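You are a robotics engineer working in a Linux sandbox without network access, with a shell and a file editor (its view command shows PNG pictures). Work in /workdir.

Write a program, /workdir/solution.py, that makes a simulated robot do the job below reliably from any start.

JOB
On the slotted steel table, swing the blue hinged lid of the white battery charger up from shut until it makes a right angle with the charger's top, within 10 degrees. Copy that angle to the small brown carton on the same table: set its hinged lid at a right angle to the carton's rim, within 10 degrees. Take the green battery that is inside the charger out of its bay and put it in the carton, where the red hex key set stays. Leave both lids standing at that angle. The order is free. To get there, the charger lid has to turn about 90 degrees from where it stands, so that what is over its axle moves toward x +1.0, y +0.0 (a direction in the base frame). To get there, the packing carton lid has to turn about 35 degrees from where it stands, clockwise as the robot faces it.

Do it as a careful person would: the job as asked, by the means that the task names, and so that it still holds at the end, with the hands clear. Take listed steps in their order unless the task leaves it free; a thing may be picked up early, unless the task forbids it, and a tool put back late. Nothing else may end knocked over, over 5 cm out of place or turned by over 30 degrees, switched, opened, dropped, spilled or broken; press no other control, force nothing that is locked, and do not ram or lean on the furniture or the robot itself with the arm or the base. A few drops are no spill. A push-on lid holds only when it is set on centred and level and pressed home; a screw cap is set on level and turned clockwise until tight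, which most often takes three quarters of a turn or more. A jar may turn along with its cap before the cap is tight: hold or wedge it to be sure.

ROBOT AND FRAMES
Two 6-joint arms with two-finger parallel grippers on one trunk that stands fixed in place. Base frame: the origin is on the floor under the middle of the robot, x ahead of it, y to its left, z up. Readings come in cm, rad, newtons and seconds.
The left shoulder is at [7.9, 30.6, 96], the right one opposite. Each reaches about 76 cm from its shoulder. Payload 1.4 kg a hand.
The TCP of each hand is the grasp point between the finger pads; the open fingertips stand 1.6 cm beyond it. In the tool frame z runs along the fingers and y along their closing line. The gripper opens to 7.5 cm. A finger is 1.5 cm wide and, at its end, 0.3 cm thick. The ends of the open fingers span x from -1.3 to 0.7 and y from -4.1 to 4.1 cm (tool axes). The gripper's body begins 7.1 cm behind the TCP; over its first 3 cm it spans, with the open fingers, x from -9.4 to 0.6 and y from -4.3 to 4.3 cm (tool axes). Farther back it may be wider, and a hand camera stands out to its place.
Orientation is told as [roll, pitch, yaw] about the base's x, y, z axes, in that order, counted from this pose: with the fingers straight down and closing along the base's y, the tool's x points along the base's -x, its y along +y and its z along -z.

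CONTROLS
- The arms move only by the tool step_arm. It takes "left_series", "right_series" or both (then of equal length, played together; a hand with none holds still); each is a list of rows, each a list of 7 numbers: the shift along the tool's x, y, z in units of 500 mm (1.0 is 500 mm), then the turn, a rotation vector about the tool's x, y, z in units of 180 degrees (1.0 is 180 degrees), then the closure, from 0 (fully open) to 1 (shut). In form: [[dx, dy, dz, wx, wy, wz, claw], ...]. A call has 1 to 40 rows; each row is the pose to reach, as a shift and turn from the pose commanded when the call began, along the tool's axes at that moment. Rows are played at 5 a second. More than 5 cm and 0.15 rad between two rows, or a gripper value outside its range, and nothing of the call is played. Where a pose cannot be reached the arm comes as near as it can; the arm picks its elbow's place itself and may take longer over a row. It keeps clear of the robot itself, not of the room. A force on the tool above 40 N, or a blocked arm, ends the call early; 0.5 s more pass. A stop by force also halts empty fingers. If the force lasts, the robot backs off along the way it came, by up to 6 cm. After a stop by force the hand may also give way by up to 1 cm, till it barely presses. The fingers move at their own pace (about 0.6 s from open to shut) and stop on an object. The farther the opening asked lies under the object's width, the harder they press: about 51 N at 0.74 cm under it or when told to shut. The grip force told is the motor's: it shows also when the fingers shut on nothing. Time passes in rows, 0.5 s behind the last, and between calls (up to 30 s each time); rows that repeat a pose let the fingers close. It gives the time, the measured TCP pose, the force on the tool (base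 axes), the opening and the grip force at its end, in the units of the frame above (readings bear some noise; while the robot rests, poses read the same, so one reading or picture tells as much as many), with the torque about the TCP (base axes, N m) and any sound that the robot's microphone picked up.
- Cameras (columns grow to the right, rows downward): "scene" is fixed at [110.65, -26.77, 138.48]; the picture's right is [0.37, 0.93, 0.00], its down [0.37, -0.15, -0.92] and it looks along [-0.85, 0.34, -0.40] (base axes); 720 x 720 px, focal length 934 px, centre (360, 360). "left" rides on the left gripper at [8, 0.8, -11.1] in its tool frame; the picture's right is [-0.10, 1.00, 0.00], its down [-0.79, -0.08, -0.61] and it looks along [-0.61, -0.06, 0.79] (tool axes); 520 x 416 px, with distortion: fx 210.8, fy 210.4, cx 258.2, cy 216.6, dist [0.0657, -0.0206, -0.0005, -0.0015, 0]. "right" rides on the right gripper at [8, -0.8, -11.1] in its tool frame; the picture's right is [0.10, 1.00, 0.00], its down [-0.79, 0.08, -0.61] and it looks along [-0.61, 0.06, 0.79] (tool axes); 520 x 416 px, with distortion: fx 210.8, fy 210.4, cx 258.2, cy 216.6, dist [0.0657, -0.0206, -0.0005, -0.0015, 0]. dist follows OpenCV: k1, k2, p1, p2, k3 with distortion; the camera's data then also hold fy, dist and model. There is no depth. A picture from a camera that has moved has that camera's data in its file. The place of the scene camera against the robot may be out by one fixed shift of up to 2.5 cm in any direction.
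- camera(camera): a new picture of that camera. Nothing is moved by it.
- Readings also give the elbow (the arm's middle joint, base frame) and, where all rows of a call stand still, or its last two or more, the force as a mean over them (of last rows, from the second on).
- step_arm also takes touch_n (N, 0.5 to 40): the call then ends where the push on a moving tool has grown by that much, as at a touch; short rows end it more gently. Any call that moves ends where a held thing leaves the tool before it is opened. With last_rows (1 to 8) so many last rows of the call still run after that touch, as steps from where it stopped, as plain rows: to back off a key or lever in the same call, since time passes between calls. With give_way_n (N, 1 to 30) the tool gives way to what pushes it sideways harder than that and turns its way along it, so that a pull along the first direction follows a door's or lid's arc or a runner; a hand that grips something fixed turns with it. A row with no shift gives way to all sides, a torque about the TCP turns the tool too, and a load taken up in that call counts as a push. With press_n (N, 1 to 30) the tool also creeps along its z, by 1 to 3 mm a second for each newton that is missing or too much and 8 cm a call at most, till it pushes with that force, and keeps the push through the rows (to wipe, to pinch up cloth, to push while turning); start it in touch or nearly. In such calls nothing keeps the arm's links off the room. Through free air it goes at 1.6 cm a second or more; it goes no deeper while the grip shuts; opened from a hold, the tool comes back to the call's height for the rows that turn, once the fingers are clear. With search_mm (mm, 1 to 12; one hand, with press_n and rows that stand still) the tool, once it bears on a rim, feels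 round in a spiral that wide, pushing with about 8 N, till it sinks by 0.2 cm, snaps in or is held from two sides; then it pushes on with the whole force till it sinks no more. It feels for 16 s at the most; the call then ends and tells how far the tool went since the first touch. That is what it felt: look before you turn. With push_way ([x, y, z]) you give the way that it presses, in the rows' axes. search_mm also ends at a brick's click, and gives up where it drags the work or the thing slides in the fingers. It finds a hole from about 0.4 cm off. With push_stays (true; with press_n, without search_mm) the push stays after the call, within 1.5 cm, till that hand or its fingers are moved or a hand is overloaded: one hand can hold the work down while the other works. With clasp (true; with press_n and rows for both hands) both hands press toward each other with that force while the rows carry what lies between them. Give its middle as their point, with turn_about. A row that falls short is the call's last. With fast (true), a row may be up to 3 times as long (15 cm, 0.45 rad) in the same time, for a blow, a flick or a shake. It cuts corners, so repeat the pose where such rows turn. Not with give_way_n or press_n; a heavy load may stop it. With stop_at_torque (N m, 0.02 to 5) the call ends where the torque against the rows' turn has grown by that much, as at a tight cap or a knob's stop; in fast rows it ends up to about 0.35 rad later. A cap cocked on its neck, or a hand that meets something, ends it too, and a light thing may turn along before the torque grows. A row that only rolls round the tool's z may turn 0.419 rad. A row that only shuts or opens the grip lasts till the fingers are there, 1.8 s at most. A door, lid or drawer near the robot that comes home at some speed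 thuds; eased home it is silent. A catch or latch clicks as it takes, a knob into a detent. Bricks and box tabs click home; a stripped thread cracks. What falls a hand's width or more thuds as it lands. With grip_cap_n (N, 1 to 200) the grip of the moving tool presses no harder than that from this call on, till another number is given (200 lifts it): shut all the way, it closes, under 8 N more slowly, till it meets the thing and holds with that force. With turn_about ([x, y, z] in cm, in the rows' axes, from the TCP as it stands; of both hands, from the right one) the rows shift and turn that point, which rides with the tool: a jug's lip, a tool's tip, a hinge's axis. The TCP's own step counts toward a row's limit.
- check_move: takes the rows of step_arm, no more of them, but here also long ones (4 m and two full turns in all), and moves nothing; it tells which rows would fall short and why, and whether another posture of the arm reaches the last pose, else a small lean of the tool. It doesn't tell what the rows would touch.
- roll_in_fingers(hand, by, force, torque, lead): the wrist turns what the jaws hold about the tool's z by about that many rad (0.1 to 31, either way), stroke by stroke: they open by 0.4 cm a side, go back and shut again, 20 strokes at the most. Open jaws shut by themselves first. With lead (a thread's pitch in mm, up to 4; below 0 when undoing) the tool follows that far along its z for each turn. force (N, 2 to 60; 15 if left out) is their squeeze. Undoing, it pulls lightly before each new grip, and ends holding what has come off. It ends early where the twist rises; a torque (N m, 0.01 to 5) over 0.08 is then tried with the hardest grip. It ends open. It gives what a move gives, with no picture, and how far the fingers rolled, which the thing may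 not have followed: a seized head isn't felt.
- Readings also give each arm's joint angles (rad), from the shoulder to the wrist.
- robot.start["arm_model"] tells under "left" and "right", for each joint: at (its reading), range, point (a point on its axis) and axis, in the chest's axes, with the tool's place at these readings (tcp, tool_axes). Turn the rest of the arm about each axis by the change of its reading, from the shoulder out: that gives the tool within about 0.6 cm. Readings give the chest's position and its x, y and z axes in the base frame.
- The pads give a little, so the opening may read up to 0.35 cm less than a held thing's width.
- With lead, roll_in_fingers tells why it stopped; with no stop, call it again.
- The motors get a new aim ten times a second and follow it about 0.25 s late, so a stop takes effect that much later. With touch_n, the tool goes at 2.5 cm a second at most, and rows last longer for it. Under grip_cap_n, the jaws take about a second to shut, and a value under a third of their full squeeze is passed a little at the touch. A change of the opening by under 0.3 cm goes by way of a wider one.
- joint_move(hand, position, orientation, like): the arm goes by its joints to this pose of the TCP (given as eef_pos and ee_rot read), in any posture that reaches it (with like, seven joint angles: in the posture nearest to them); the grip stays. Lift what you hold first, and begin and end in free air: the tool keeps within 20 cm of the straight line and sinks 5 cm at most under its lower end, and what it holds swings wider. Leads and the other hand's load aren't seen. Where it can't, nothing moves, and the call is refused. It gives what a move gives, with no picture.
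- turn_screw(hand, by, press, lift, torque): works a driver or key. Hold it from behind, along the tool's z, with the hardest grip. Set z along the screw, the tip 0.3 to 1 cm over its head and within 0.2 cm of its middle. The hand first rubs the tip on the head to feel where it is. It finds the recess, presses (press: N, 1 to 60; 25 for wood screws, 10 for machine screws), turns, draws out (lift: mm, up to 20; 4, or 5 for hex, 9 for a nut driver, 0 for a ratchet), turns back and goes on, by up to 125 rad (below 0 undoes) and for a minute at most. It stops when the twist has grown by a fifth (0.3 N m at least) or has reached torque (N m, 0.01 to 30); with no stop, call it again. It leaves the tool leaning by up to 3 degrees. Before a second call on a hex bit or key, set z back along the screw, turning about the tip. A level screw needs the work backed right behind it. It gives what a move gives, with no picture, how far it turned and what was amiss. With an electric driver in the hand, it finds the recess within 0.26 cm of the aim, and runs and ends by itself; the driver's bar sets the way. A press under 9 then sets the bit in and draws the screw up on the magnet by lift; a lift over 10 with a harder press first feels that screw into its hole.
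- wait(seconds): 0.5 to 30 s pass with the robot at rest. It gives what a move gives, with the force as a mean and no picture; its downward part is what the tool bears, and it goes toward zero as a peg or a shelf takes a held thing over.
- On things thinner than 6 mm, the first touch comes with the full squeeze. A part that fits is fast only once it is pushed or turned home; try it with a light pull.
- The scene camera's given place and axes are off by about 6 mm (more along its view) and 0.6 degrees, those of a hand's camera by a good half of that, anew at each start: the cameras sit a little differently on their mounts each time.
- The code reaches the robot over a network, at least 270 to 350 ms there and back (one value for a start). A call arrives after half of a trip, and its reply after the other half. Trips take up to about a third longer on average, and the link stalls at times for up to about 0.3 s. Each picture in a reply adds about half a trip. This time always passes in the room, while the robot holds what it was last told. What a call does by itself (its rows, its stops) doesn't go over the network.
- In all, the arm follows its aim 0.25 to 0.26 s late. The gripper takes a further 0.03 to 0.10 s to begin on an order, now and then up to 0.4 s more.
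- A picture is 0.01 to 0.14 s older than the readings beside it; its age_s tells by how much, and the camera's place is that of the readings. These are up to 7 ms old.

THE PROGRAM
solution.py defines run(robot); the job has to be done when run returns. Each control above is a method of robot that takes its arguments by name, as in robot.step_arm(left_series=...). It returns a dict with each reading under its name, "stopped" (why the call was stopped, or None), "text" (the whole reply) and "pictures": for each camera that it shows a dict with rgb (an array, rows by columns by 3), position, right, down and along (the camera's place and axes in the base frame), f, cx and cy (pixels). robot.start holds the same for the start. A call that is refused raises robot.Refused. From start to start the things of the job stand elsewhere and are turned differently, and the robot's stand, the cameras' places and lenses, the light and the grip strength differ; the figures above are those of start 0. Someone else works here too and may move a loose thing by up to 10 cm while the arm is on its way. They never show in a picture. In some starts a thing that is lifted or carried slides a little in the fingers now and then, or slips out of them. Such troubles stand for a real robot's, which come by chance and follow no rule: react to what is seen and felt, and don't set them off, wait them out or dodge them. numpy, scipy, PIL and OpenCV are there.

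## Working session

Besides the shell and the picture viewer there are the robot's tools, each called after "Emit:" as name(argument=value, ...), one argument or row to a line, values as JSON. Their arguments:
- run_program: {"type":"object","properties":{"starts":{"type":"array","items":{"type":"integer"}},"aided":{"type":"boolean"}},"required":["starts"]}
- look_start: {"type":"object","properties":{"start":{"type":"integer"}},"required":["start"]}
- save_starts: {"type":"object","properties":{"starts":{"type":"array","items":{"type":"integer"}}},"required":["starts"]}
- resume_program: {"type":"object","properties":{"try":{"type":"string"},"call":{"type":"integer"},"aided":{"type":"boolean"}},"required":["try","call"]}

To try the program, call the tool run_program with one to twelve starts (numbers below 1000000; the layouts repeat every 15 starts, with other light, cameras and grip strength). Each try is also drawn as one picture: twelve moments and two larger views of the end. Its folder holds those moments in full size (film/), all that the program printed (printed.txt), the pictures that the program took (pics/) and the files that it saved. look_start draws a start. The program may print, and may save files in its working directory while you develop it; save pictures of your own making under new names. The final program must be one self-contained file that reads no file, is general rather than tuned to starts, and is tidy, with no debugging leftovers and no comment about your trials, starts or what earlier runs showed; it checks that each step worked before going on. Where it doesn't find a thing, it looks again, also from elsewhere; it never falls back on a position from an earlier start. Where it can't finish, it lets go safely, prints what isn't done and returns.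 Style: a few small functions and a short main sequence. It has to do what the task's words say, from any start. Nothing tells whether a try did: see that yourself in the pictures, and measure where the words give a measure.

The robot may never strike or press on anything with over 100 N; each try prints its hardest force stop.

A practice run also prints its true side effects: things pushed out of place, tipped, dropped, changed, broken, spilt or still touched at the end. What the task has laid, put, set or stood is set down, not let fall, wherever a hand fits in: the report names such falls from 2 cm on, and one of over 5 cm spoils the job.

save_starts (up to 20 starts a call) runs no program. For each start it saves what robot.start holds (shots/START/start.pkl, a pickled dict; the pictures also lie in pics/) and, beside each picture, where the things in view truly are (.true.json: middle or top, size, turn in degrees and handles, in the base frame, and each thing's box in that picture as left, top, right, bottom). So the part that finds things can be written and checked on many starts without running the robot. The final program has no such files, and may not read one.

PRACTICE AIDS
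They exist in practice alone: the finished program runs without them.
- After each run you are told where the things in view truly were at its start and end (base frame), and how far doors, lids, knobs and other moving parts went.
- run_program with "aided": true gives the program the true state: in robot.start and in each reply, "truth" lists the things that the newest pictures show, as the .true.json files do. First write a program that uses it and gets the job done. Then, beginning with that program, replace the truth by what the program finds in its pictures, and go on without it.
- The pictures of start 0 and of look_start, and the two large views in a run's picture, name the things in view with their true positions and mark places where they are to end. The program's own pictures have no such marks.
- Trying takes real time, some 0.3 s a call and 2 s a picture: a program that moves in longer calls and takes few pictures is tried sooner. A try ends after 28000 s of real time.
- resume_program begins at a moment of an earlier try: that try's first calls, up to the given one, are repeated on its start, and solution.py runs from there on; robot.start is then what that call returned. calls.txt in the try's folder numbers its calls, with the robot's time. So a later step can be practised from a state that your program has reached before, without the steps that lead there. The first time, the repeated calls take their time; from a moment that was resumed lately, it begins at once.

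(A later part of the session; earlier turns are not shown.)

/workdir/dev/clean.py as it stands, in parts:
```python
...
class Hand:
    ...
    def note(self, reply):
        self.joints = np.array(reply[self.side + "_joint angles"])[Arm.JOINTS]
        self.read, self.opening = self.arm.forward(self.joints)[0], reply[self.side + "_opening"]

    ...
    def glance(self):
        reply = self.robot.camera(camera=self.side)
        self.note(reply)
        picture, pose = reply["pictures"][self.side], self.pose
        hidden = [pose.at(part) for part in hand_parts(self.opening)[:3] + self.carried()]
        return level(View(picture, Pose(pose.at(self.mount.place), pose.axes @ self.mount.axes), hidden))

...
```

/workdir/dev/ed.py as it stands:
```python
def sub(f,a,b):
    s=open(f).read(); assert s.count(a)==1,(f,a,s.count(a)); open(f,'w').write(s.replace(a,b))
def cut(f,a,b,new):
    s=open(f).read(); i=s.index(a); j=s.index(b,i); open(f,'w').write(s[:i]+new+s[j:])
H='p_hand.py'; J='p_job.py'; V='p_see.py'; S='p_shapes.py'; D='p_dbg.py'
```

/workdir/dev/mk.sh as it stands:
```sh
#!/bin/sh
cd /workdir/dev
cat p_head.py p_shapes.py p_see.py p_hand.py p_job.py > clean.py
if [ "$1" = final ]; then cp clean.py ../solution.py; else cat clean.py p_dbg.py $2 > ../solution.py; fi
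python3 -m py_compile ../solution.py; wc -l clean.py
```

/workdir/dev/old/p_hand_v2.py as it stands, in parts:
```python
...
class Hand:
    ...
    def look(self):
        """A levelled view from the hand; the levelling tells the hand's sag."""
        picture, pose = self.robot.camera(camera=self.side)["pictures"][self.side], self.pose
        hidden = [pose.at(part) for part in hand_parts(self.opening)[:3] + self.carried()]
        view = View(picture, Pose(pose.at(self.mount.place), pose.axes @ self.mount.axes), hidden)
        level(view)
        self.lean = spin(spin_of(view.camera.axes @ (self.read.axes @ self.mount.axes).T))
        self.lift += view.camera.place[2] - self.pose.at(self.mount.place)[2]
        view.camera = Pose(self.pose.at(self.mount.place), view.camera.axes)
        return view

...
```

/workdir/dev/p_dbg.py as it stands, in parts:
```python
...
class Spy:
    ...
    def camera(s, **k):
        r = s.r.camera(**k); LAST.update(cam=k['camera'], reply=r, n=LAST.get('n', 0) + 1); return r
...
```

```bash
cd /workdir/dev; cat p_job.py; cat p_dbg.py
```

```text
# ---------------------------------------------------------------- the cell

class Cell:
    """The two hands and what is known of the things on the table."""

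    def __init__(self, robot):
        self.robot, self.hands = robot, [Hand(robot, side) for side in ("right", "left")]
        self.things, self.let_go, self.other_greens, self.tried = {}, None, [], []

    def overview(self):
        return level(View(self.robot.camera(camera="scene")["pictures"]["scene"]))

    def sight(self, name, view):
        """The thing as the view shows it, or None."""
        if name == "battery":
            thing = self.find_battery(view)
        else:
            thing = name in self.things and find(view, SHAPES[name], self.things[name]) or find(view, SHAPES[name])
        if thing:
            self.things[name] = thing
        if thing and name == "carton":
            keys = find_keys(view, thing) or "keys" in self.things and self.things["keys"].shape
            self.things.update({"keys": Thing(keys, thing.pose)} if keys else {})
        if not self.let_go and all(name in self.things for name in SHAPES) and not self.holder():
            self.other_greens += [spot for spot in green_spots(view, TABLE_Z)
                                  if min(self.things[name].gap([spot]) for name in SHAPES) > 3]
        return thing

    def find_battery(self, view):
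        """The battery in a bay, in the carton where it was let go, or as the nearest green that was not there before."""
        charger = self.things["charger"] = find(view, SHAPES["charger"], self.things["charger"]) or self.things["charger"]
        battery = battery_in_bay(view, charger)
        if battery or not self.let_go:
            return battery
        if over(self.things["carton"], self.let_go.pose.place) and greenness(view, self.let_go, TABLE_Z, 0.15) > 5:
            return self.let_go
        top = charger.pose.at(BAYS[0])[2]
        found = [loose_battery(view, spot, floor) for floor in (TABLE_Z + 0.1, top) for spot in green_spots(view, floor)
                 if over(charger, spot) == (floor == top) and all(norm(spot - other) > 5 for other in self.other_greens)]
        return min(filter(None, found), key=lambda thing: norm(thing.pose.place - self.let_go.pose.place), default=None)

    def survey(self):
        """Sees where the charger and the carton stand now, if need be through the hands' cameras."""
        view = self.overview()
        unseen = [name for name in SHAPES if not self.sight(name, view) and name not in self.things]
        unseen = [name for name in unseen if not any(self.sight(name, hand.look()) for hand in self.hands)]
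        if unseen:
            raise Trouble(f"the {unseen[0]} is not to be seen")
        return view

    def room(self, hand, points, target=None):
        """How far points of the hand would be from the table, the trunk, the other hand and all things but its target."""
        other = self.hands[hand is self.hands[0]].pose.at((-3, 0, -8))
        return min(points[:, 2].min() - TABLE_Z, points[:, 0].min() - 7, norm(points - other, axis=1).min() - 11,
                   *(thing.gap(points) for name, thing in self.things.items() if name != target))

    def holder(self):
        return next((hand for hand in self.hands if hand.load), None)

    def nearest(self, name):
        """The hands, first the one whose shoulder is nearer to the thing."""
        return sorted(self.hands, key=lambda hand: self.things[name].gap([hand.arm.pivots[0]]))

    def cheapest(self, hand, ways, parts, target=None, least=0.0):
        """Of (cost, poses, label), the one that costs least once nearness to things and joint limits is added."""
        best, cloud = (np.inf, None), np.vstack([filled(part) for part in parts])
        for cost, poses, label in sorted(ways, key=lambda way: way[0]):
            joints = hand.joints
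            for pose in poses:
                room = self.room(hand, pose.at(cloud), target) if cost < best[0] else least
                joints = hand.solve(pose, joints) if room > least else None
                if joints is None:
                    break
                slack = np.minimum(joints - hand.arm.low, hand.arm.high - joints).min()
                cost += 6 * max(0, 2.5 - room) ** 3 + 60 * max(0, 0.4 - slack) ** 2
            else:
                best = (cost, label) if cost < best[0] else best
        return best

    def choose(self, hands, opening, ways, **limits):
        """The hand and the key of the way that suit best; earlier ones and untried ones are preferred."""
        def best_of(hand):
            priced = [(15 * hands.index(hand) + 4 * k / len(ways) + 8 * self.tried.count((hand, key)), ways[key], (hand, key))
                      for k, key in enumerate(ways)]
            return self.cheapest(hand, priced, hand_parts(opening), **limits)

        _, choice = min(map(best_of, hands), key=lambda best: best[0])
        if choice is None:
            raise Trouble("there is no room or reach for the hand")
        return choice

    def travel(self, hand, goal):
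        """Takes the shortest way that keeps clear, if need be by drawing up, back or aside at its ends."""
        def detours(pose):
            axes = turn("z", bearing(hand.arm.pivots[0] - pose.place))
            shifts = [(0, 0, 0), (0, 0, 4), (0, 0, 8), (5, 0, 4), (5, 0, 9), (10, 0, 6), (10, 0, 13), (17, 0, 15),
                      (3, 7, 2), (3, -7, 2)]
            return [pose.back(6)] + [pose.moved(axes @ shift) for shift in shifts]

        ways = [[hand.pose, a, b, goal] for a in detours(hand.pose) for b in detours(goal)]
        ways = [(sum(map(Pose.distance, way, way[1:])), between(way, 2.5), way[1:]) for way in ways]
        _, way = self.cheapest(hand, ways, hand_parts(hand.opening) + hand.carried(), least=-np.inf)
        if way is None:
            raise Trouble(f"the {hand.side} hand has no way there")
        hand.move(way, 2.5)

    def approach(self, name, hands, plan, **limits):
        """Takes a hand to the start of the best way to work on a thing, planning anew till it is seen where thought.

        The plan gives, for a thing, the fingers' opening and the poses of each way. Gives the hand and its way's key.
        """
        for _ in range(4):
            opening, ways = plan(self.things[name])
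            hand, key = self.choose(hands, opening, ways, **limits)
            if not hand.load and abs(hand.opening - opening) > 0.3:
                hand.grip(opening)
            self.tried.append((hand, key))
            self.travel(hand, ways[key][0])
            thing = self.sight(name, hand.look())
            if not thing:
                self.survey()
            elif (poses := plan(thing)[1].get(key)) and hand.pose.distance(poses[0]) < 2:
                return hand, key
            else:
                self.tried.pop()
        raise Trouble(f"the {hand.side} hand does not find the {name}")

    def park(self, hand):
        shoulder = hand.arm.pivots[0, 1]
        rest = Pose(np.array([32, 1.2 * shoulder, 103]), attitude(-25 * np.sign(shoulder), 40))
        if hand.pose.distance(rest) > 4:
            self.travel(hand, rest)
            hand.grip(7.5)

    def release(self, hand, opening):
        """Opens the fingers and notes where the battery left them."""
        if hand.load:
            pose = Pose(hand.pose.at(hand.load.pose.place), hand.pose.axes @ hand.load.pose.axes)
            self.let_go, hand.load = Thing(hand.load.shape, pose), None
        hand.grip(opening)


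# ---------------------------------------------------------------- the lids

# How a lid is led: how far from the hinge the pads are with it shut and upright, the share of its turn that the hand
# follows, and the openings to come with and to lead with; then the place along the hinge, the hand's yaw and tilt
# with the lid upright, and how far behind that the hand stands to look.
Hold = namedtuple("Hold", "radii follow wide narrow along yaw tilt off")
HOLDS = {
    "charger": [Hold((7.55, 8.0), 0.16, 6.0, 0.0, 0, 0, tilt, off) for off in (10, 7) for tilt in (46, 50)],
    "carton": [Hold((7.5, 7.5), 0.6, 7.5, 3.0 + abs(yaw) / 30, 9.3 * end, -90 * end + yaw, tilt, off)
               for yaw in (0, -15, 15, -28, 28, -40, 40) for tilt in (73, 68, 79) for off in (10, 5) for end in (1, -1)],
}


def hold_pose(hold, thing, angle):
    spot = turn("y", angle) @ (-np.interp(angle, (0, 90), hold.radii), hold.along, 0.15)
    axes = thing.pose.axes @ turn("y", hold.follow * (angle - 90)) @ attitude(hold.yaw, hold.tilt)
    return Pose(thing.pose.at(spot) - axes @ (-0.35, 0, 1.0), axes)


def lookout(hold, thing):
    """A pose behind the hold from which the hand sees the whole thing."""
    place = hold_pose(hold, thing, 90).place + thing.pose.axes @ turn("z", hold.yaw) @ (-hold.off, 0, 2.5)
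    return Pose(place, thing.pose.axes @ attitude(hold.yaw, 47))


def lid_way(hold, thing):
    return [hold_pose(hold, thing, angle).back(by) for angle in (thing.angle, 90) for by in (5, 0)]


def swing_lid(cell, name, hand, hold):
    """Takes the lid loosely between the fingers and leads it on till it is seen to stand upright."""
    cell.approach(name, [hand], lambda thing: (hold.wide, {hold: lid_way(hold, thing)}), target=name)
    thing = cell.things[name]
    hand.settle(hold_pose(hold, thing, thing.angle))
    hand.grip(hold.narrow, 2)
    led, short = thing.angle, 90 - thing.angle
    for _ in range(5):
        hand.move([hold_pose(hold, thing, angle) for angle in np.linspace(led, led + short, 8)], 0.6, free=False)
        cell.things[name] = Thing(thing.shape, thing.pose, 90)
        seen = cell.sight(name, hand.glance()) or cell.sight(name, cell.overview())
        led, short = led + short, 90 - seen.angle if seen else 0
        if not 2 < abs(short) < 25:
            break
    hand.grip(hold.wide)
    hand.move([hand.pose.back(5)], 1.5)


def stand_lid(cell, name):
    """Swings the lid till it is seen to stand upright with the fingers off it."""
    def plan(thing):
        return holds[0].wide, {hold: [lookout(hold, thing), *lid_way(hold, thing)] for hold in holds}

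    cell.survey()
    hands, holds = cell.nearest(name), HOLDS[name]
    for _ in range(3):
        hand, hold = cell.approach(name, hands, plan, target=name)
        if abs(cell.things[name].angle - 90) < 4.5:
            return
        swing_lid(cell, name, hand, hold)
        hands, holds = [hand], [hold]
    raise Trouble(f"the {name}'s lid does not stay upright")


def check_lid(cell, name):
    """Looks at the lid with the hands out of the way, and sets it again if it has left the upright."""
    for hand in cell.hands:
        cell.park(hand)
    thing = cell.sight(name, cell.overview())
    if not thing or abs(thing.angle - 90) > 6.5:
        stand_lid(cell, name)


# ---------------------------------------------------------------- the battery

def seek_battery(cell, hand):
    """Looks for the battery from where the hand is, from above the table and from several sides."""
    def post(yaw, distance, height, tilt):
        return Pose(np.r_[spot[:2], height] - turn("z", ahead + yaw) @ (distance, 0, 0), attitude(ahead + yaw, tilt))

    battery = cell.sight("battery", hand.look()) or cell.sight("battery", cell.survey())
    spot = (cell.let_go or cell.things["charger"]).pose.place
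    ahead = bearing(spot - hand.arm.pivots[0])
    for distance in (2, 10, 20):
        if not battery:
            keys = itertools.product((0, -35, 35), (distance, distance + 4), (102, 98, 106), (20, 35, 50))
            cell.travel(hand, post(*cell.choose([hand], 7.5, {key: [post(*key)] for key in keys})[1]))
            battery = cell.sight("battery", hand.look())
    if not battery:
        raise Trouble("the battery is not to be seen")
    return battery


def pick_battery(cell):
    """Takes the battery between the pads and lifts it straight out."""
    def grasp(battery, yaw, tilt, place):
        frame = battery.pose.axes @ turn("z", yaw)
        return Pose(battery.pose.place + frame @ place, frame @ attitude(0, tilt))

    def plan(battery):
        ways = {key: [grasp(battery, *key).back(by) for by in (5, 2.5, 0)] for key in battery.shape["grasps"]}
        return battery.shape["opening"], ways

    hand, key = cell.approach("battery", cell.nearest("carton" if cell.let_go else "charger"), plan, target="battery")
    battery = cell.things.pop("battery")
    hand.settle(grasp(battery, *key))
    hand.grip(0, 30)
    if hand.opening < 2:
        raise Trouble("the fingers missed the battery")
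    hand.load = Thing(battery.shape, Pose(hand.pose.local(battery.pose.place), hand.pose.axes.T @ battery.pose.axes))
    lifted = hand.pose.moved(3.4 * UP)
    hand.move([lifted], 0.7, free=False)
    hand.move([lifted.back(4)], 1.5)


def put_battery(cell, name, spots, least):
    """Sets the battery down on the best of the spots, given in a thing's frame, that leave the hand that least room."""
    def resting(thing, dip, yaw, spot):
        axes = attitude(bearing(thing.pose.at(spots[0]) - hand.arm.pivots[0]) + yaw, tilt - dip)
        middle, lowest = axes @ hand.load.pose.place, (hand.carried()[0] @ axes[2]).min()
        return Pose(thing.pose.at(spot) - np.r_[middle[:2], lowest], axes)

    def plan(thing):
        free = [tuple(spot) for spot in spots if cell.room(hand, thing.pose.at([spot]) + 3.5 * UP) > 2.9]
        keys = itertools.product((0, 7, 13), (0, -15, 15, -30, 30, -45, 45, -60, 60), free)
        return hand.opening + 1.8, {key: [resting(thing, *key).moved(by * UP) for by in (8, 3, 0)] for key in keys}

    cell.survey()
    hand = cell.holder()
    tilt = np.degrees(np.arccos(min(1, -hand.load.pose.axes[2, 2])))
    _, key = cell.approach(name, [hand], plan, least=least)
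    goal = resting(cell.things[name], *key)
    hand.move([goal.moved(0.8 * UP)], 1.0)
    hand.move([goal.moved(-0.15 * UP)], 0.3, free=False)
    cell.release(hand, hand.opening + 1.8)
    hand.move([goal.moved(7.5 * UP)], 1.2)


def stow_battery(cell):
    """Brings the battery into the carton. Where that has failed, it is stood aside first and taken up afresh."""
    again = cell.let_go or cell.holder()
    if again:
        with suppress(Trouble):
            clear_hands(cell)
    if not cell.holder():
        if over(cell.things["carton"], seek_battery(cell, cell.nearest("charger")[0]).pose.place):
            return
        pick_battery(cell)
    hand = cell.holder()
    put_battery(cell, "carton", block((-7, -9, -5, -10.5, -3.5), range(-8, 9), [-5.8]), 0.3 if again else 1.2)
    if not over(cell.things["carton"], seek_battery(cell, hand).pose.place):
        raise Trouble("the battery is not in the carton")


def clear_hands(cell):
    """Stands a battery that is still held on the table beside the charger, and parks the hands."""
    cell.survey()
    if cell.holder():
        inward = -np.sign(cell.things["charger"].pose.place[1])
        put_battery(cell, "charger", block((-9, -6, -3), inward * np.array([17, 14, 20, 11]), [-6.7]), 0.8)
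    for hand in cell.hands:
        cell.park(hand)


# ---------------------------------------------------------------- the job

def recover(cell):
    """Opens the hands that hold no battery and draws them back."""
    for hand in cell.hands:
        with suppress(Trouble):
            if hand.load:
                hand.grip(0, 30)
            if hand.claw > 0.1 and not (hand.load and hand.opening > 2):
                cell.release(hand, min(7.5, hand.opening + 2.5))
                hand.move([hand.pose.back(4)], 1.0)
                hand.grip(7.5)
            elif not hand.load:
                cell.park(hand)


def attempt(cell, step, *arguments, tries=4):
    """Does a step, again after each trouble; tells whether it worked."""
    for _ in range(tries):
        try:
            step(cell, *arguments)
            return True
        except (Trouble, cell.robot.Refused) as trouble:
            print(f"{step.__name__}: {trouble}")
            recover(cell)
    return False


def run(robot):
    cell = Cell(robot)
    opened = attempt(cell, clear_hands) and attempt(cell, stand_lid, "charger")
    stowed = opened and attempt(cell, stow_battery, tries=7)
    attempt(cell, clear_hands)
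    attempt(cell, stand_lid, "carton")
    done = {f"standing the {name}'s lid upright": attempt(cell, check_lid, name, tries=2) for name in SHAPES}
    done["putting the battery in the carton"] = stowed
    done["clearing the hands"] = attempt(cell, clear_hands)
    for part in done:
        print("Done:" if done[part] else "Not done:", part)


# ================================================================ development only
import pickle, time, traceback
np.set_printoptions(precision=2, suppress=True, linewidth=170)
LOG, LAST = [], {}
_print = print
def print(*a):
    with open('trace.txt', 'a') as f: _print(*a, file=f)
    if not str(a[0]).startswith(('#', '   ')): _print(*a)
def true_thing(T, name):
    t = {x['name']: x for x in (T['things'] if isinstance(T, dict) else T)}
    lid, body = {'charger': ('charger lid', 'battery charger'), 'carton': ('packing carton lid', 'packing carton')}[name]
    if lid not in t: return None
    yaw = t[body]['yaw'] + 90 if body in t else bearing(t[lid]['axis']) - 90
    return Thing(SHAPES[name], Pose(np.array(t[lid]['pivot']), turn('z', yaw)), t[lid]['now'])
class Spy:
    def __init__(s, robot): s.r, s.start, s.Refused = robot, robot.start, robot.Refused
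    def camera(s, **k):
        r = s.r.camera(**k); LAST.update(cam=k['camera'], reply=r, n=LAST.get('n', 0) + 1); return r
    def step_arm(s, **k):
        r = s.r.step_arm(**k); LAST.update(t=r['t'], n=LAST.get('n', 0) + 1, step=r)
        if r['stopped'] or 'reach' in r['text']: print('   !!', r['stopped'], [l for l in r['text'].split('\n') if 'reach' in l])
        for l in r['text'].split('\n'):
            if 'sound' in l or 'heard' in l: print('   ..', l)
        return r
    def joint_move(s, **k):
        LAST['n'] += 1; print('   !! resync'); return s.r.joint_move(**k)
    def __getattr__(s, k): return getattr(s.r, k)
def wrap(cls, name, after):
    f = getattr(cls, name)
    def g(self, *a, **k):
        out = f(self, *a, **k); after(self, out, *a, **k); return out
    setattr(cls, name, g)
def keep(view, **more):
    view.n = LAST['n']
    LOG.append(dict(n=LAST['n'], cam=LAST['cam'], pic=LAST['reply']['pictures'][LAST['cam']], truth=LAST['reply'].get('truth'), camera=tuple(view.camera), free=view.free, fits=[], **more))
def after_look(h, view):
    LOG[-1].update(camera=tuple(view.camera), pose=tuple(h.pose))
    print(f"#{LAST['n']} t={LAST.get('t')} look {h.side} at", h.pose.place, 'lean', np.degrees(h.lean), 'sag', h.pose.place - h.read.place)
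def after_sight(c, thing, name, view):
    if name == 'battery':
        T = [(x['centre'], x.get('yaw'), x.get('tilt')) for x in LOG[-1]['truth'] or [] if x['name'] == 'rechargeable battery']
        ch = c.things['charger']; LOG[-1]['fits'].append(('charger', tuple(ch.pose), ch.angle))
        if thing: LOG[-1]['battery'] = thing.pose.at(thing.shape['label'])
        print(f"#{view.n}   {LOG[-1]['cam']} battery", *((thing.pose.place, 'standing' if thing.shape is STANDING else f'lying {bearing(thing.pose.axes[:, 0]):.0f}', 'charger', ch.pose.place, f'{ch.angle:.1f}') if thing else ['NOT SEEN']), '| true', T); return
    T = LOG[-1]['truth'] and true_thing(LOG[-1]['truth'], name)
    if not thing: print(f"#{view.n}   {LOG[-1]['cam']} {name} NOT SEEN"); return
    merit = snap(view, thing)[1]
    LOG[-1]['fits'].append((name, tuple(thing.pose), thing.angle))
    s = f"#{view.n}   {LOG[-1]['cam']} {name} {thing.pose.place} yaw {bearing(thing.pose.axes[:, 0]):.1f} angle {thing.angle:.1f} merit {merit:.0f}"
    if T: s += f"  | true {T.pose.place} yaw {bearing(T.pose.axes[:, 0]):.1f} angle {T.angle}"
    if name == 'carton' and 'keys' in c.things: s += f" keys {c.things['keys'].spans[0, 1]}"
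    print(s)
def after_move(h, out, poses, pace, free=True):
    r = LAST['step']
    print(f"#{LAST['n']} t={LAST['t']} move {h.side} pace {pace} to", poses[-1].place, 'err', h.pose.place - poses[-1].place, 'F', r[h.side + '_ft_force'], 'open', h.opening)
wrap(Hand, 'look', after_look); wrap(Hand, 'glance', lambda h, v: keep(v, pose=tuple(h.pose), opening=h.opening)); wrap(Cell, 'overview', lambda c, v: keep(v)); wrap(Cell, 'sight', after_sight); wrap(Hand, 'move', after_move)
wrap(Hand, 'grip', lambda h, out, *a: print(f"#{LAST['n']} grip {h.side}", a, '->', h.opening, LAST['step'][h.side + '_gripper_force']))
wrap(Cell, 'choose', lambda c, out, *a, **k: print('   chose', out[0].side, str(tuple(out[1])[-4:]).replace('np.float64', '')))
_run = run
def run(robot):
    try: _run(Spy(robot))
    except Exception: print(traceback.format_exc())
    finally: pickle.dump(LOG, open('log.pkl', 'wb'))
```

Emit:
run_program(
  starts=[300,302,308,312,303,309],
  aided=true,
)

```text
start 300: the program ran to its end; ended at 31 s after 9 calls; force stops 0; side effects: none; picture: runs/015_start300/film.png
truly, at the start (base frame, cm): charger lid middle [56.0, -17.0, 91.2], turned to 0.1 degrees (shut 0.0, open 105.0); packing carton lid middle [43.0, 23.1, 97.6], turned to 125.0 degrees (shut 0.0, open 125.0); packing carton middle [48.6, 13.2, 88.0], turned 30.0 degrees; battery charger middle [55.2, -17.0, 88.2], turned -90.0 degrees; hex key set middle [45.6, 11.5, 86.7], turned -60.0 degrees; alkaline battery middle [69.3, 20.8, 87.9], turned -140.0 degrees; alkaline battery middle [69.3, 15.1, 87.9], turned -115.0 degrees; battery tray middle [74.5, 18.0, 85.8], turned -88.0 degrees; rechargeable battery middle [74.5, 14.9, 87.9], turned -65.0 degrees
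truly, at the end (base frame, cm): charger lid middle [56.0, -17.0, 91.2], turned to 0.1 degrees (shut 0.0, open 105.0); packing carton lid middle [43.0, 23.1, 97.6], turned to 125.0 degrees (shut 0.0, open 125.0); packing carton middle [48.6, 13.2, 88.0], turned 30.0 degrees; battery charger middle [55.2, -17.0, 88.2], turned -90.0 degrees; battery charger cord middle [67.9, -20.9, 86.5]; hex key set middle [45.6, 11.5, 86.7], turned -60.0 degrees; battery charger plug middle [77.9, -25.0, 87.1], turned -90.0 degrees; alkaline battery middle [69.3, 15.1, 87.9], turned -115.0 degrees; rechargeable battery middle [74.5, 14.9, 87.9], turned -65.0 degrees; alkaline battery middle [69.3, 20.8, 87.9], turned -140.0 degrees; blackened torch bulb middle [86.5, 0.0, 86.9], turned -90.0 degrees; bulb rack middle [86.5, 2.0, 85.8], turned -90.0 degrees
truly, parts that move: charger lid turns from 0 (shut) to 105 (open) degrees: 0.1 at the start, 0.1 to 0.1 on the way, 0.1 at the end; packing carton lid turns from 0 (shut) to 125 (open) degrees: 125 at the start, 125 to 125 on the way, 125 at the end
Traceback (most recent call last):
  File "solution.py", line 1011, in run
    try: _run(Spy(robot))
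         ~~~~^^^^^^^^^^^^
  File "solution.py", line 940, in run
    opened = attempt(cell, clear_hands) and attempt(cell, stand_lid, "charger")
                                            ~~~~~~~^^^^^^^^^^^^^^^^^^^^^^^^^^^^
  File "solution.py", line 930, in attempt
    step(cell, *arguments)
    ~~~~^^^^^^^^^^^^^^^^^^
  File "solution.py", line 802, in stand_lid
    hand, hold = cell.approach(name, hands, plan, target=name)
                 ~~~~~~~~~~~~~^^^^^^^^^^^^^^^^^^^^^^^^^^^^^^^^
  File "solution.py", line 723, in approach
    thing = self.sight(name, hand.look())
                             ~~~~~~~~~^^
  File "solution.py", line 981, in g
    out = f(self, *a, **k); after(self, out, *a, **k); return out
  File "solution.py", line 553, in look
    view = self.glance()
  File "solution.py", line 981, in g
    out = f(self, *a, **k); after(self, out, *a, **k); return out
  File "solution.py", line 546, in glance
    self.note(reply)
    ~~~~~~~~~^^^^^^^
  File "solution.py", line 522, in note
    self.joints = np.array(reply[self.side + "_joint angles"])[Arm.JOINTS]
                           ~~~~~^^^^^^^^^^^^^^^^^^^^^^^^^^^^^
KeyError: 'right_joint angles'

start 302: the program ran to its end; ended at 32 s after 9 calls; force stops 0; side effects: none; picture: runs/015_start302/film.png
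truly, at the start (base frame, cm): charger lid middle [56.0, -17.0, 91.2], turned to 0.1 degrees (shut 0.0, open 105.0); packing carton lid middle [49.6, 29.1, 97.6], turned to 125.0 degrees (shut 0.0, open 125.0); packing carton middle [50.5, 17.7, 88.0], turned 4.0 degrees; battery charger middle [55.2, -17.0, 88.2], turned -90.0 degrees; hex key set middle [47.0, 17.4, 86.7], turned -86.0 degrees; battery charger cord middle [67.9, -20.9, 86.5]; alkaline battery middle [69.3, 20.8, 87.9], turned -140.0 degrees; alkaline battery middle [69.3, 15.1, 87.9], turned -115.0 degrees; battery tray middle [74.5, 18.0, 85.8], turned -88.0 degrees; limit switch roller lever middle [79.3, 56.6, 87.6], turned to -0.0 degrees (shut 0.0, open 9.0); rechargeable battery middle [74.5, 14.9, 87.9], turned -65.0 degrees
truly, at the end (base frame, cm): charger lid middle [56.0, -17.0, 91.2], turned to 0.1 degrees (shut 0.0, open 105.0); packing carton lid middle [49.6, 29.1, 97.6], turned to 125.0 degrees (shut 0.0, open 125.0); packing carton middle [50.5, 17.7, 88.0], turned 4.0 degrees; battery charger middle [55.2, -17.0, 88.2], turned -90.0 degrees; battery charger cord middle [67.9, -20.9, 86.5]; hex key set middle [47.0, 17.4, 86.7], turned -86.0 degrees; battery charger plug middle [77.9, -25.0, 87.1], turned -90.0 degrees; alkaline battery middle [69.3, 15.1, 87.9], turned -115.0 degrees; alkaline battery middle [69.3, 20.8, 87.9], turned -140.0 degrees; rechargeable battery middle [74.5, 14.9, 87.9], turned -65.0 degrees; blackened torch bulb middle [86.5, 0.0, 86.9], turned -90.0 degrees
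truly, parts that move: charger lid turns from 0 (shut) to 105 (open) degrees: 0.1 at the start, 0.1 to 0.1 on the way, 0.1 at the end; packing carton lid turns from 0 (shut) to 125 (open) degrees: 125 at the start, 125 to 125 on the way, 125 at the end; limit switch roller lever turns from 0 (shut) to 9 (open) degrees: -0 at the start, -0 to -0 on the way, -0 at the end
Traceback (most recent call last):
  File "solution.py", line 1011, in run
    try: _run(Spy(robot))
         ~~~~^^^^^^^^^^^^
  File "solution.py", line 940, in run
    opened = attempt(cell, clear_hands) and attempt(cell, stand_lid, "charger")
                                            ~~~~~~~^^^^^^^^^^^^^^^^^^^^^^^^^^^^
  File "solution.py", line 930, in attempt
    step(cell, *arguments)
    ~~~~^^^^^^^^^^^^^^^^^^
  File "solution.py", line 802, in stand_lid
    hand, hold = cell.approach(name, hands, plan, target=name)
                 ~~~~~~~~~~~~~^^^^^^^^^^^^^^^^^^^^^^^^^^^^^^^^
  File "solution.py", line 723, in approach
    thing = self.sight(name, hand.look())
                             ~~~~~~~~~^^
  File "solution.py", line 981, in g
    out = f(self, *a, **k); after(self, out, *a, **k); return out
  File "solution.py", line 553, in look
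    view = self.glance()
  File "solution.py", line 981, in g
    out = f(self, *a, **k); after(self, out, *a, **k); return out
  File "solution.py", line 546, in glance
    self.note(reply)
    ~~~~~~~~~^^^^^^^
  File "solution.py", line 522, in note
    self.joints = np.array(reply[self.side + "_joint angles"])[Arm.JOINTS]
                           ~~~~~^^^^^^^^^^^^^^^^^^^^^^^^^^^^^
KeyError: 'right_joint angles'

start 308: the program ran to its end; ended at 32 s after 9 calls; force stops 0; side effects: none; picture: runs/015_start308/film.png
truly, at the start (base frame, cm): charger lid middle [61.0, -22.0, 91.2], turned to 0.1 degrees (shut 0.0, open 105.0); packing carton lid middle [55.4, 21.5, 97.6], turned to 125.0 degrees (shut 0.0, open 125.0); packing carton middle [55.8, 10.1, 88.0], turned 2.0 degrees; battery charger middle [60.2, -22.0, 88.2], turned -90.0 degrees; hex key set middle [52.3, 10.0, 86.7], turned -88.0 degrees; battery charger cord middle [72.9, -25.9, 86.5]; alkaline battery middle [74.3, 15.8, 87.9], turned -140.0 degrees; alkaline battery middle [74.3, 10.1, 87.9], turned -115.0 degrees; battery charger plug middle [82.9, -30.0, 87.1], turned -90.0 degrees; battery tray middle [79.5, 13.0, 85.8], turned -88.0 degrees; rechargeable battery middle [79.5, 9.9, 87.9], turned -65.0 degrees
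truly, at the end (base frame, cm): charger lid middle [61.0, -22.0, 91.2], turned to 0.1 degrees (shut 0.0, open 105.0); packing carton lid middle [55.4, 21.5, 97.6], turned to 125.0 degrees (shut 0.0, open 125.0); packing carton middle [55.8, 10.1, 88.0], turned 2.0 degrees; battery charger middle [60.2, -22.0, 88.2], turned -90.0 degrees; battery charger cord middle [72.9, -25.9, 86.5]; battery charger plug middle [82.9, -30.0, 87.1], turned -90.0 degrees; hex key set middle [52.3, 10.0, 86.7], turned -88.0 degrees; alkaline battery middle [74.3, 10.1, 87.9], turned -115.0 degrees; rechargeable battery middle [79.5, 9.9, 87.9], turned -65.0 degrees
truly, parts that move: charger lid turns from 0 (shut) to 105 (open) degrees: 0.1 at the start, 0.1 to 0.1 on the way, 0.1 at the end; packing carton lid turns from 0 (shut) to 125 (open) degrees: 125 at the start, 125 to 125 on the way, 125 at the end
Traceback (most recent call last):
  File "solution.py", line 1011, in run
    try: _run(Spy(robot))
         ~~~~^^^^^^^^^^^^
  File "solution.py", line 940, in run
    opened = attempt(cell, clear_hands) and attempt(cell, stand_lid, "charger")
                                            ~~~~~~~^^^^^^^^^^^^^^^^^^^^^^^^^^^^
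  File "solution.py", line 930, in attempt
    step(cell, *arguments)
    ~~~~^^^^^^^^^^^^^^^^^^
  File "solution.py", line 802, in stand_lid
    hand, hold = cell.approach(name, hands, plan, target=name)
                 ~~~~~~~~~~~~~^^^^^^^^^^^^^^^^^^^^^^^^^^^^^^^^
  File "solution.py", line 723, in approach
    thing = self.sight(name, hand.look())
                             ~~~~~~~~~^^
  File "solution.py", line 981, in g
    out = f(self, *a, **k); after(self, out, *a, **k); return out
  File "solution.py", line 553, in look
    view = self.glance()
  File "solution.py", line 981, in g
    out = f(self, *a, **k); after(self, out, *a, **k); return out
  File "solution.py", line 546, in glance
    self.note(reply)
    ~~~~~~~~~^^^^^^^
  File "solution.py", line 522, in note
    self.joints = np.array(reply[self.side + "_joint angles"])[Arm.JOINTS]
                           ~~~~~^^^^^^^^^^^^^^^^^^^^^^^^^^^^^
KeyError: 'right_joint angles'

start 312: the program ran to its end; ended at 35 s after 9 calls; force stops 0; side effects: none; picture: runs/015_start312/film.png
truly, at the start (base frame, cm): charger lid middle [51.0, -22.0, 91.2], turned to 0.1 degrees (shut 0.0, open 105.0); packing carton lid middle [49.8, 21.8, 97.6], turned to 125.0 degrees (shut 0.0, open 125.0); packing carton middle [45.2, 11.4, 88.0], turned -24.0 degrees; battery charger middle [50.2, -22.0, 88.2], turned -90.0 degrees; hex key set middle [42.0, 12.8, 86.7], turned -114.0 degrees; alkaline battery middle [64.3, 15.8, 87.9], turned -140.0 degrees; battery charger cord middle [62.9, -25.9, 86.5]; alkaline battery middle [64.3, 10.1, 87.9], turned -115.0 degrees; battery tray middle [69.5, 13.0, 85.8], turned -88.0 degrees; rechargeable battery middle [69.5, 9.9, 87.9], turned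 -65.0 degrees; alkaline battery middle [74.7, 15.4, 87.9], turned -40.0 degrees; zinc carbon battery middle [74.7, 9.7, 87.9], turned -15.0 degrees; limit switch roller lever middle [74.3, 51.6, 87.6], turned to -0.0 degrees (shut 0.0, open 9.0); optical fibre middle [80.0, 44.8, 91.0]; torch head middle [77.3, 57.7, 90.1], turned -90.0 degrees; torch bulb middle [81.5, 3.0, 86.9], turned -90.0 degrees
truly, at the end (base frame, cm): charger lid middle [51.0, -22.0, 91.2], turned to 0.1 degrees (shut 0.0, open 105.0); packing carton lid middle [49.8, 21.8, 97.6], turned to 125.0 degrees (shut 0.0, open 125.0); packing carton middle [45.2, 11.4, 88.0], turned -24.0 degrees; battery charger middle [50.2, -22.0, 88.2], turned -90.0 degrees; battery charger cord middle [62.9, -25.9, 86.5]; hex key set middle [42.0, 12.8, 86.7], turned -114.0 degrees; battery charger plug middle [72.9, -30.0, 87.1], turned -90.0 degrees; alkaline battery middle [64.3, 10.1, 87.9], turned -115.0 degrees; alkaline battery middle [64.3, 15.8, 87.9], turned -140.0 degrees; rechargeable battery middle [69.5, 9.9, 87.9], turned -65.0 degrees; blackened torch bulb middle [81.5, -5.0, 86.9], turned -90.0 degrees; bulb rack middle [81.5, -3.0, 85.8], turned -90.0 degrees
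truly, parts that move: charger lid turns from 0 (shut) to 105 (open) degrees: 0.1 at the start, 0.1 to 0.1 on the way, 0.1 at the end; packing carton lid turns from 0 (shut) to 125 (open) degrees: 125 at the start, 125 to 125 on the way, 125 at the end; limit switch roller lever turns from 0 (shut) to 9 (open) degrees: -0 at the start, -0 to -0 on the way, -0 at the end
Traceback (most recent call last):
  File "solution.py", line 1011, in run
    try: _run(Spy(robot))
         ~~~~^^^^^^^^^^^^
  File "solution.py", line 940, in run
    opened = attempt(cell, clear_hands) and attempt(cell, stand_lid, "charger")
                                            ~~~~~~~^^^^^^^^^^^^^^^^^^^^^^^^^^^^
  File "solution.py", line 930, in attempt
    step(cell, *arguments)
    ~~~~^^^^^^^^^^^^^^^^^^
  File "solution.py", line 802, in stand_lid
    hand, hold = cell.approach(name, hands, plan, target=name)
                 ~~~~~~~~~~~~~^^^^^^^^^^^^^^^^^^^^^^^^^^^^^^^^
  File "solution.py", line 723, in approach
    thing = self.sight(name, hand.look())
                             ~~~~~~~~~^^
  File "solution.py", line 981, in g
    out = f(self, *a, **k); after(self, out, *a, **k); return out
  File "solution.py", line 553, in look
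    view = self.glance()
  File "solution.py", line 981, in g
    out = f(self, *a, **k); after(self, out, *a, **k); return out
  File "solution.py", line 546, in glance
    self.note(reply)
    ~~~~~~~~~^^^^^^^
  File "solution.py", line 522, in note
    self.joints = np.array(reply[self.side + "_joint angles"])[Arm.JOINTS]
                           ~~~~~^^^^^^^^^^^^^^^^^^^^^^^^^^^^^
KeyError: 'right_joint angles'

start 303: the program ran to its end; ended at 32 s after 9 calls; force stops 0; side effects: none; picture: runs/015_start303/film.png
truly, at the start (base frame, cm): charger lid middle [61.0, -17.0, 91.2], turned to 0.1 degrees (shut 0.0, open 105.0); packing carton lid middle [59.2, 14.7, 97.6], turned to 125.0 degrees (shut 0.0, open 125.0); packing carton middle [57.0, 3.5, 88.0], turned -11.0 degrees; battery charger middle [60.2, -17.0, 88.2], turned -90.0 degrees; hex key set middle [53.6, 4.2, 86.7], turned -101.0 degrees; battery charger cord middle [72.9, -20.9, 86.5]; alkaline battery middle [74.3, 20.8, 87.9], turned -140.0 degrees; alkaline battery middle [74.3, 15.1, 87.9], turned -115.0 degrees; battery tray middle [79.5, 18.0, 85.8], turned -88.0 degrees; rechargeable battery middle [79.5, 14.9, 87.9], turned -65.0 degrees; battery charger plug middle [82.9, -25.0, 87.1], turned -90.0 degrees
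truly, at the end (base frame, cm): charger lid middle [61.0, -17.0, 91.2], turned to 0.1 degrees (shut 0.0, open 105.0); packing carton lid middle [59.2, 14.7, 97.6], turned to 125.0 degrees (shut 0.0, open 125.0); packing carton middle [57.0, 3.5, 88.0], turned -11.0 degrees; battery charger middle [60.2, -17.0, 88.2], turned -90.0 degrees; battery charger cord middle [72.9, -20.9, 86.5]; hex key set middle [53.6, 4.2, 86.7], turned -101.0 degrees; battery charger plug middle [82.9, -25.0, 87.1], turned -90.0 degrees; alkaline battery middle [74.3, 15.1, 87.9], turned -115.0 degrees; rechargeable battery middle [79.5, 14.9, 87.9], turned -65.0 degrees
truly, parts that move: charger lid turns from 0 (shut) to 105 (open) degrees: 0.1 at the start, 0.1 to 0.1 on the way, 0.1 at the end; packing carton lid turns from 0 (shut) to 125 (open) degrees: 125 at the start, 125 to 125 on the way, 125 at the end
Traceback (most recent call last):
  File "solution.py", line 1011, in run
    try: _run(Spy(robot))
         ~~~~^^^^^^^^^^^^
  File "solution.py", line 940, in run
    opened = attempt(cell, clear_hands) and attempt(cell, stand_lid, "charger")
                                            ~~~~~~~^^^^^^^^^^^^^^^^^^^^^^^^^^^^
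  File "solution.py", line 930, in attempt
    step(cell, *arguments)
    ~~~~^^^^^^^^^^^^^^^^^^
  File "solution.py", line 802, in stand_lid
    hand, hold = cell.approach(name, hands, plan, target=name)
                 ~~~~~~~~~~~~~^^^^^^^^^^^^^^^^^^^^^^^^^^^^^^^^
  File "solution.py", line 723, in approach
    thing = self.sight(name, hand.look())
                             ~~~~~~~~~^^
  File "solution.py", line 981, in g
    out = f(self, *a, **k); after(self, out, *a, **k); return out
  File "solution.py", line 553, in look
    view = self.glance()
  File "solution.py", line 981, in g
    out = f(self, *a, **k); after(self, out, *a, **k); return out
  File "solution.py", line 546, in glance
    self.note(reply)
    ~~~~~~~~~^^^^^^^
  File "solution.py", line 522, in note
    self.joints = np.array(reply[self.side + "_joint angles"])[Arm.JOINTS]
                           ~~~~~^^^^^^^^^^^^^^^^^^^^^^^^^^^^^
KeyError: 'right_joint angles'

start 309: the program ran to its end; ended at 32 s after 9 calls; force stops 0; side effects: none; picture: runs/015_start309/film.png
truly, at the start (base frame, cm): charger lid middle [61.0, -27.0, 91.2], turned to 0.1 degrees (shut 0.0, open 105.0); packing carton lid middle [54.8, 3.3, 97.6], turned to 125.0 degrees (shut 0.0, open 125.0); packing carton middle [53.6, -8.0, 88.0], turned -6.0 degrees; battery charger middle [60.2, -27.0, 88.2], turned -90.0 degrees; hex key set middle [50.1, -7.6, 86.7], turned -96.0 degrees; battery charger cord middle [72.9, -30.9, 86.5]; alkaline battery middle [74.3, 10.8, 87.9], turned -140.0 degrees; alkaline battery middle [74.3, 5.1, 87.9], turned -115.0 degrees
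truly, at the end (base frame, cm): charger lid middle [61.0, -27.0, 91.2], turned to 0.1 degrees (shut 0.0, open 105.0); packing carton lid middle [54.8, 3.3, 97.6], turned to 125.0 degrees (shut 0.0, open 125.0); packing carton middle [53.6, -8.0, 88.0], turned -6.0 degrees; battery charger middle [60.2, -27.0, 88.2], turned -90.0 degrees; battery charger cord middle [72.9, -30.9, 86.5]; hex key set middle [50.1, -7.6, 86.7], turned -96.0 degrees; battery charger plug middle [82.9, -35.0, 87.1], turned -90.0 degrees; alkaline battery middle [74.3, 5.1, 87.9], turned -115.0 degrees; rechargeable battery middle [79.5, 4.9, 87.9], turned -65.0 degrees; blackened torch bulb middle [91.5, -10.0, 86.9], turned -90.0 degrees
truly, parts that move: charger lid turns from 0 (shut) to 105 (open) degrees: 0.1 at the start, 0.1 to 0.1 on the way, 0.1 at the end; packing carton lid turns from 0 (shut) to 125 (open) degrees: 125 at the start, 125 to 125 on the way, 125 at the end
Traceback (most recent call last):
  File "solution.py", line 1011, in run
    try: _run(Spy(robot))
         ~~~~^^^^^^^^^^^^
  File "solution.py", line 940, in run
    opened = attempt(cell, clear_hands) and attempt(cell, stand_lid, "charger")
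                                            ~~~~~~~^^^^^^^^^^^^^^^^^^^^^^^^^^^^
  File "solution.py", line 930, in attempt
    step(cell, *arguments)
    ~~~~^^^^^^^^^^^^^^^^^^
  File "solution.py", line 802, in stand_lid
    hand, hold = cell.approach(name, hands, plan, target=name)
                 ~~~~~~~~~~~~~^^^^^^^^^^^^^^^^^^^^^^^^^^^^^^^^
  File "solution.py", line 723, in approach
    thing = self.sight(name, hand.look())
                             ~~~~~~~~~^^
  File "solution.py", line 981, in g
    out = f(self, *a, **k); after(self, out, *a, **k); return out
  File "solution.py", line 553, in look
    view = self.glance()
  File "solution.py", line 981, in g
    out = f(self, *a, **k); after(self, out, *a, **k); return out
  File "solution.py", line 546, in glance
    self.note(reply)
    ~~~~~~~~~^^^^^^^
  File "solution.py", line 522, in note
    self.joints = np.array(reply[self.side + "_joint angles"])[Arm.JOINTS]
                           ~~~~~^^^^^^^^^^^^^^^^^^^^^^^^^^^^^
KeyError: 'right_joint angles'
```

```bash
cd /workdir/dev; python3 - <<E
from ed import *
sub(H,'''        reply = self.robot.camera(camera=self.side)
        self.note(reply)
        picture, pose = reply["pictures"][self.side], self.pose
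''','''        picture, pose = self.robot.camera(camera=self.side)["pictures"][self.side], self.pose
''')
E
./mk.sh dev
```

```text
946 clean.py
```

Emit:
run_program(
  starts=[300],
  aided=true,
)

```text
start 300: the program ran to its end; ended at 366 s after 109 calls; force stops 0; side effects: none; picture: runs/016_start300/film.png
truly, at the start (base frame, cm): charger lid middle [56.0, -17.0, 91.2], turned to 0.1 degrees (shut 0.0, open 105.0); packing carton lid middle [43.0, 23.1, 97.6], turned to 125.0 degrees (shut 0.0, open 125.0); packing carton middle [48.6, 13.2, 88.0], turned 30.0 degrees; battery charger middle [55.2, -17.0, 88.2], turned -90.0 degrees; hex key set middle [45.6, 11.5, 86.7], turned -60.0 degrees; alkaline battery middle [69.3, 20.8, 87.9], turned -140.0 degrees; alkaline battery middle [69.3, 15.1, 87.9], turned -115.0 degrees; battery tray middle [74.5, 18.0, 85.8], turned -88.0 degrees; rechargeable battery middle [74.5, 14.9, 87.9], turned -65.0 degrees
truly, at the end (base frame, cm): charger lid middle [59.4, -17.0, 95.8], turned to 89.4 degrees (shut 0.0, open 105.0); packing carton lid middle [45.1, 19.3, 98.9], turned to 90.7 degrees (shut 0.0, open 125.0); rechargeable battery middle [54.5, 16.8, 87.8], turned 2.0 degrees; packing carton middle [48.6, 13.2, 88.0], turned 30.0 degrees; second sprung charger contact middle [59.6, -20.0, 95.7], slid to -0.0 (shut 0.0, open 0.2); hex key set middle [45.6, 11.5, 86.7], turned -60.0 degrees; battery charger middle [55.2, -17.0, 88.2], turned -90.0 degrees; first sprung charger contact middle [59.6, -14.0, 95.7], slid to -0.0 (shut 0.0, open 0.2); battery charger cord middle [67.8, -20.9, 86.5]; alkaline battery middle [69.3, 20.8, 87.9], turned -140.0 degrees
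truly, parts that move: charger lid turns from 0 (shut) to 105 (open) degrees: 0.1 at the start, 0 to 89.9 on the way, 89.4 at the end; packing carton lid turns from 0 (shut) to 125 (open) degrees: 125 at the start, 90.7 to 125 on the way, 90.7 at the end; first sprung charger contact slides from 0 (shut) to 2 (open) mm: -0 at the start, -0 to -0 on the way, -0 at the end; second sprung charger contact slides from 0 (shut) to 2 (open) mm: -0 at the start, -0 to -0 on the way, -0 at the end
stow_battery: there is no room or reach for the hand
stow_battery: there is no room or reach for the hand
Done: standing the charger's lid upright
Done: standing the carton's lid upright
Done: putting the battery in the carton
Done: clearing the hands
```

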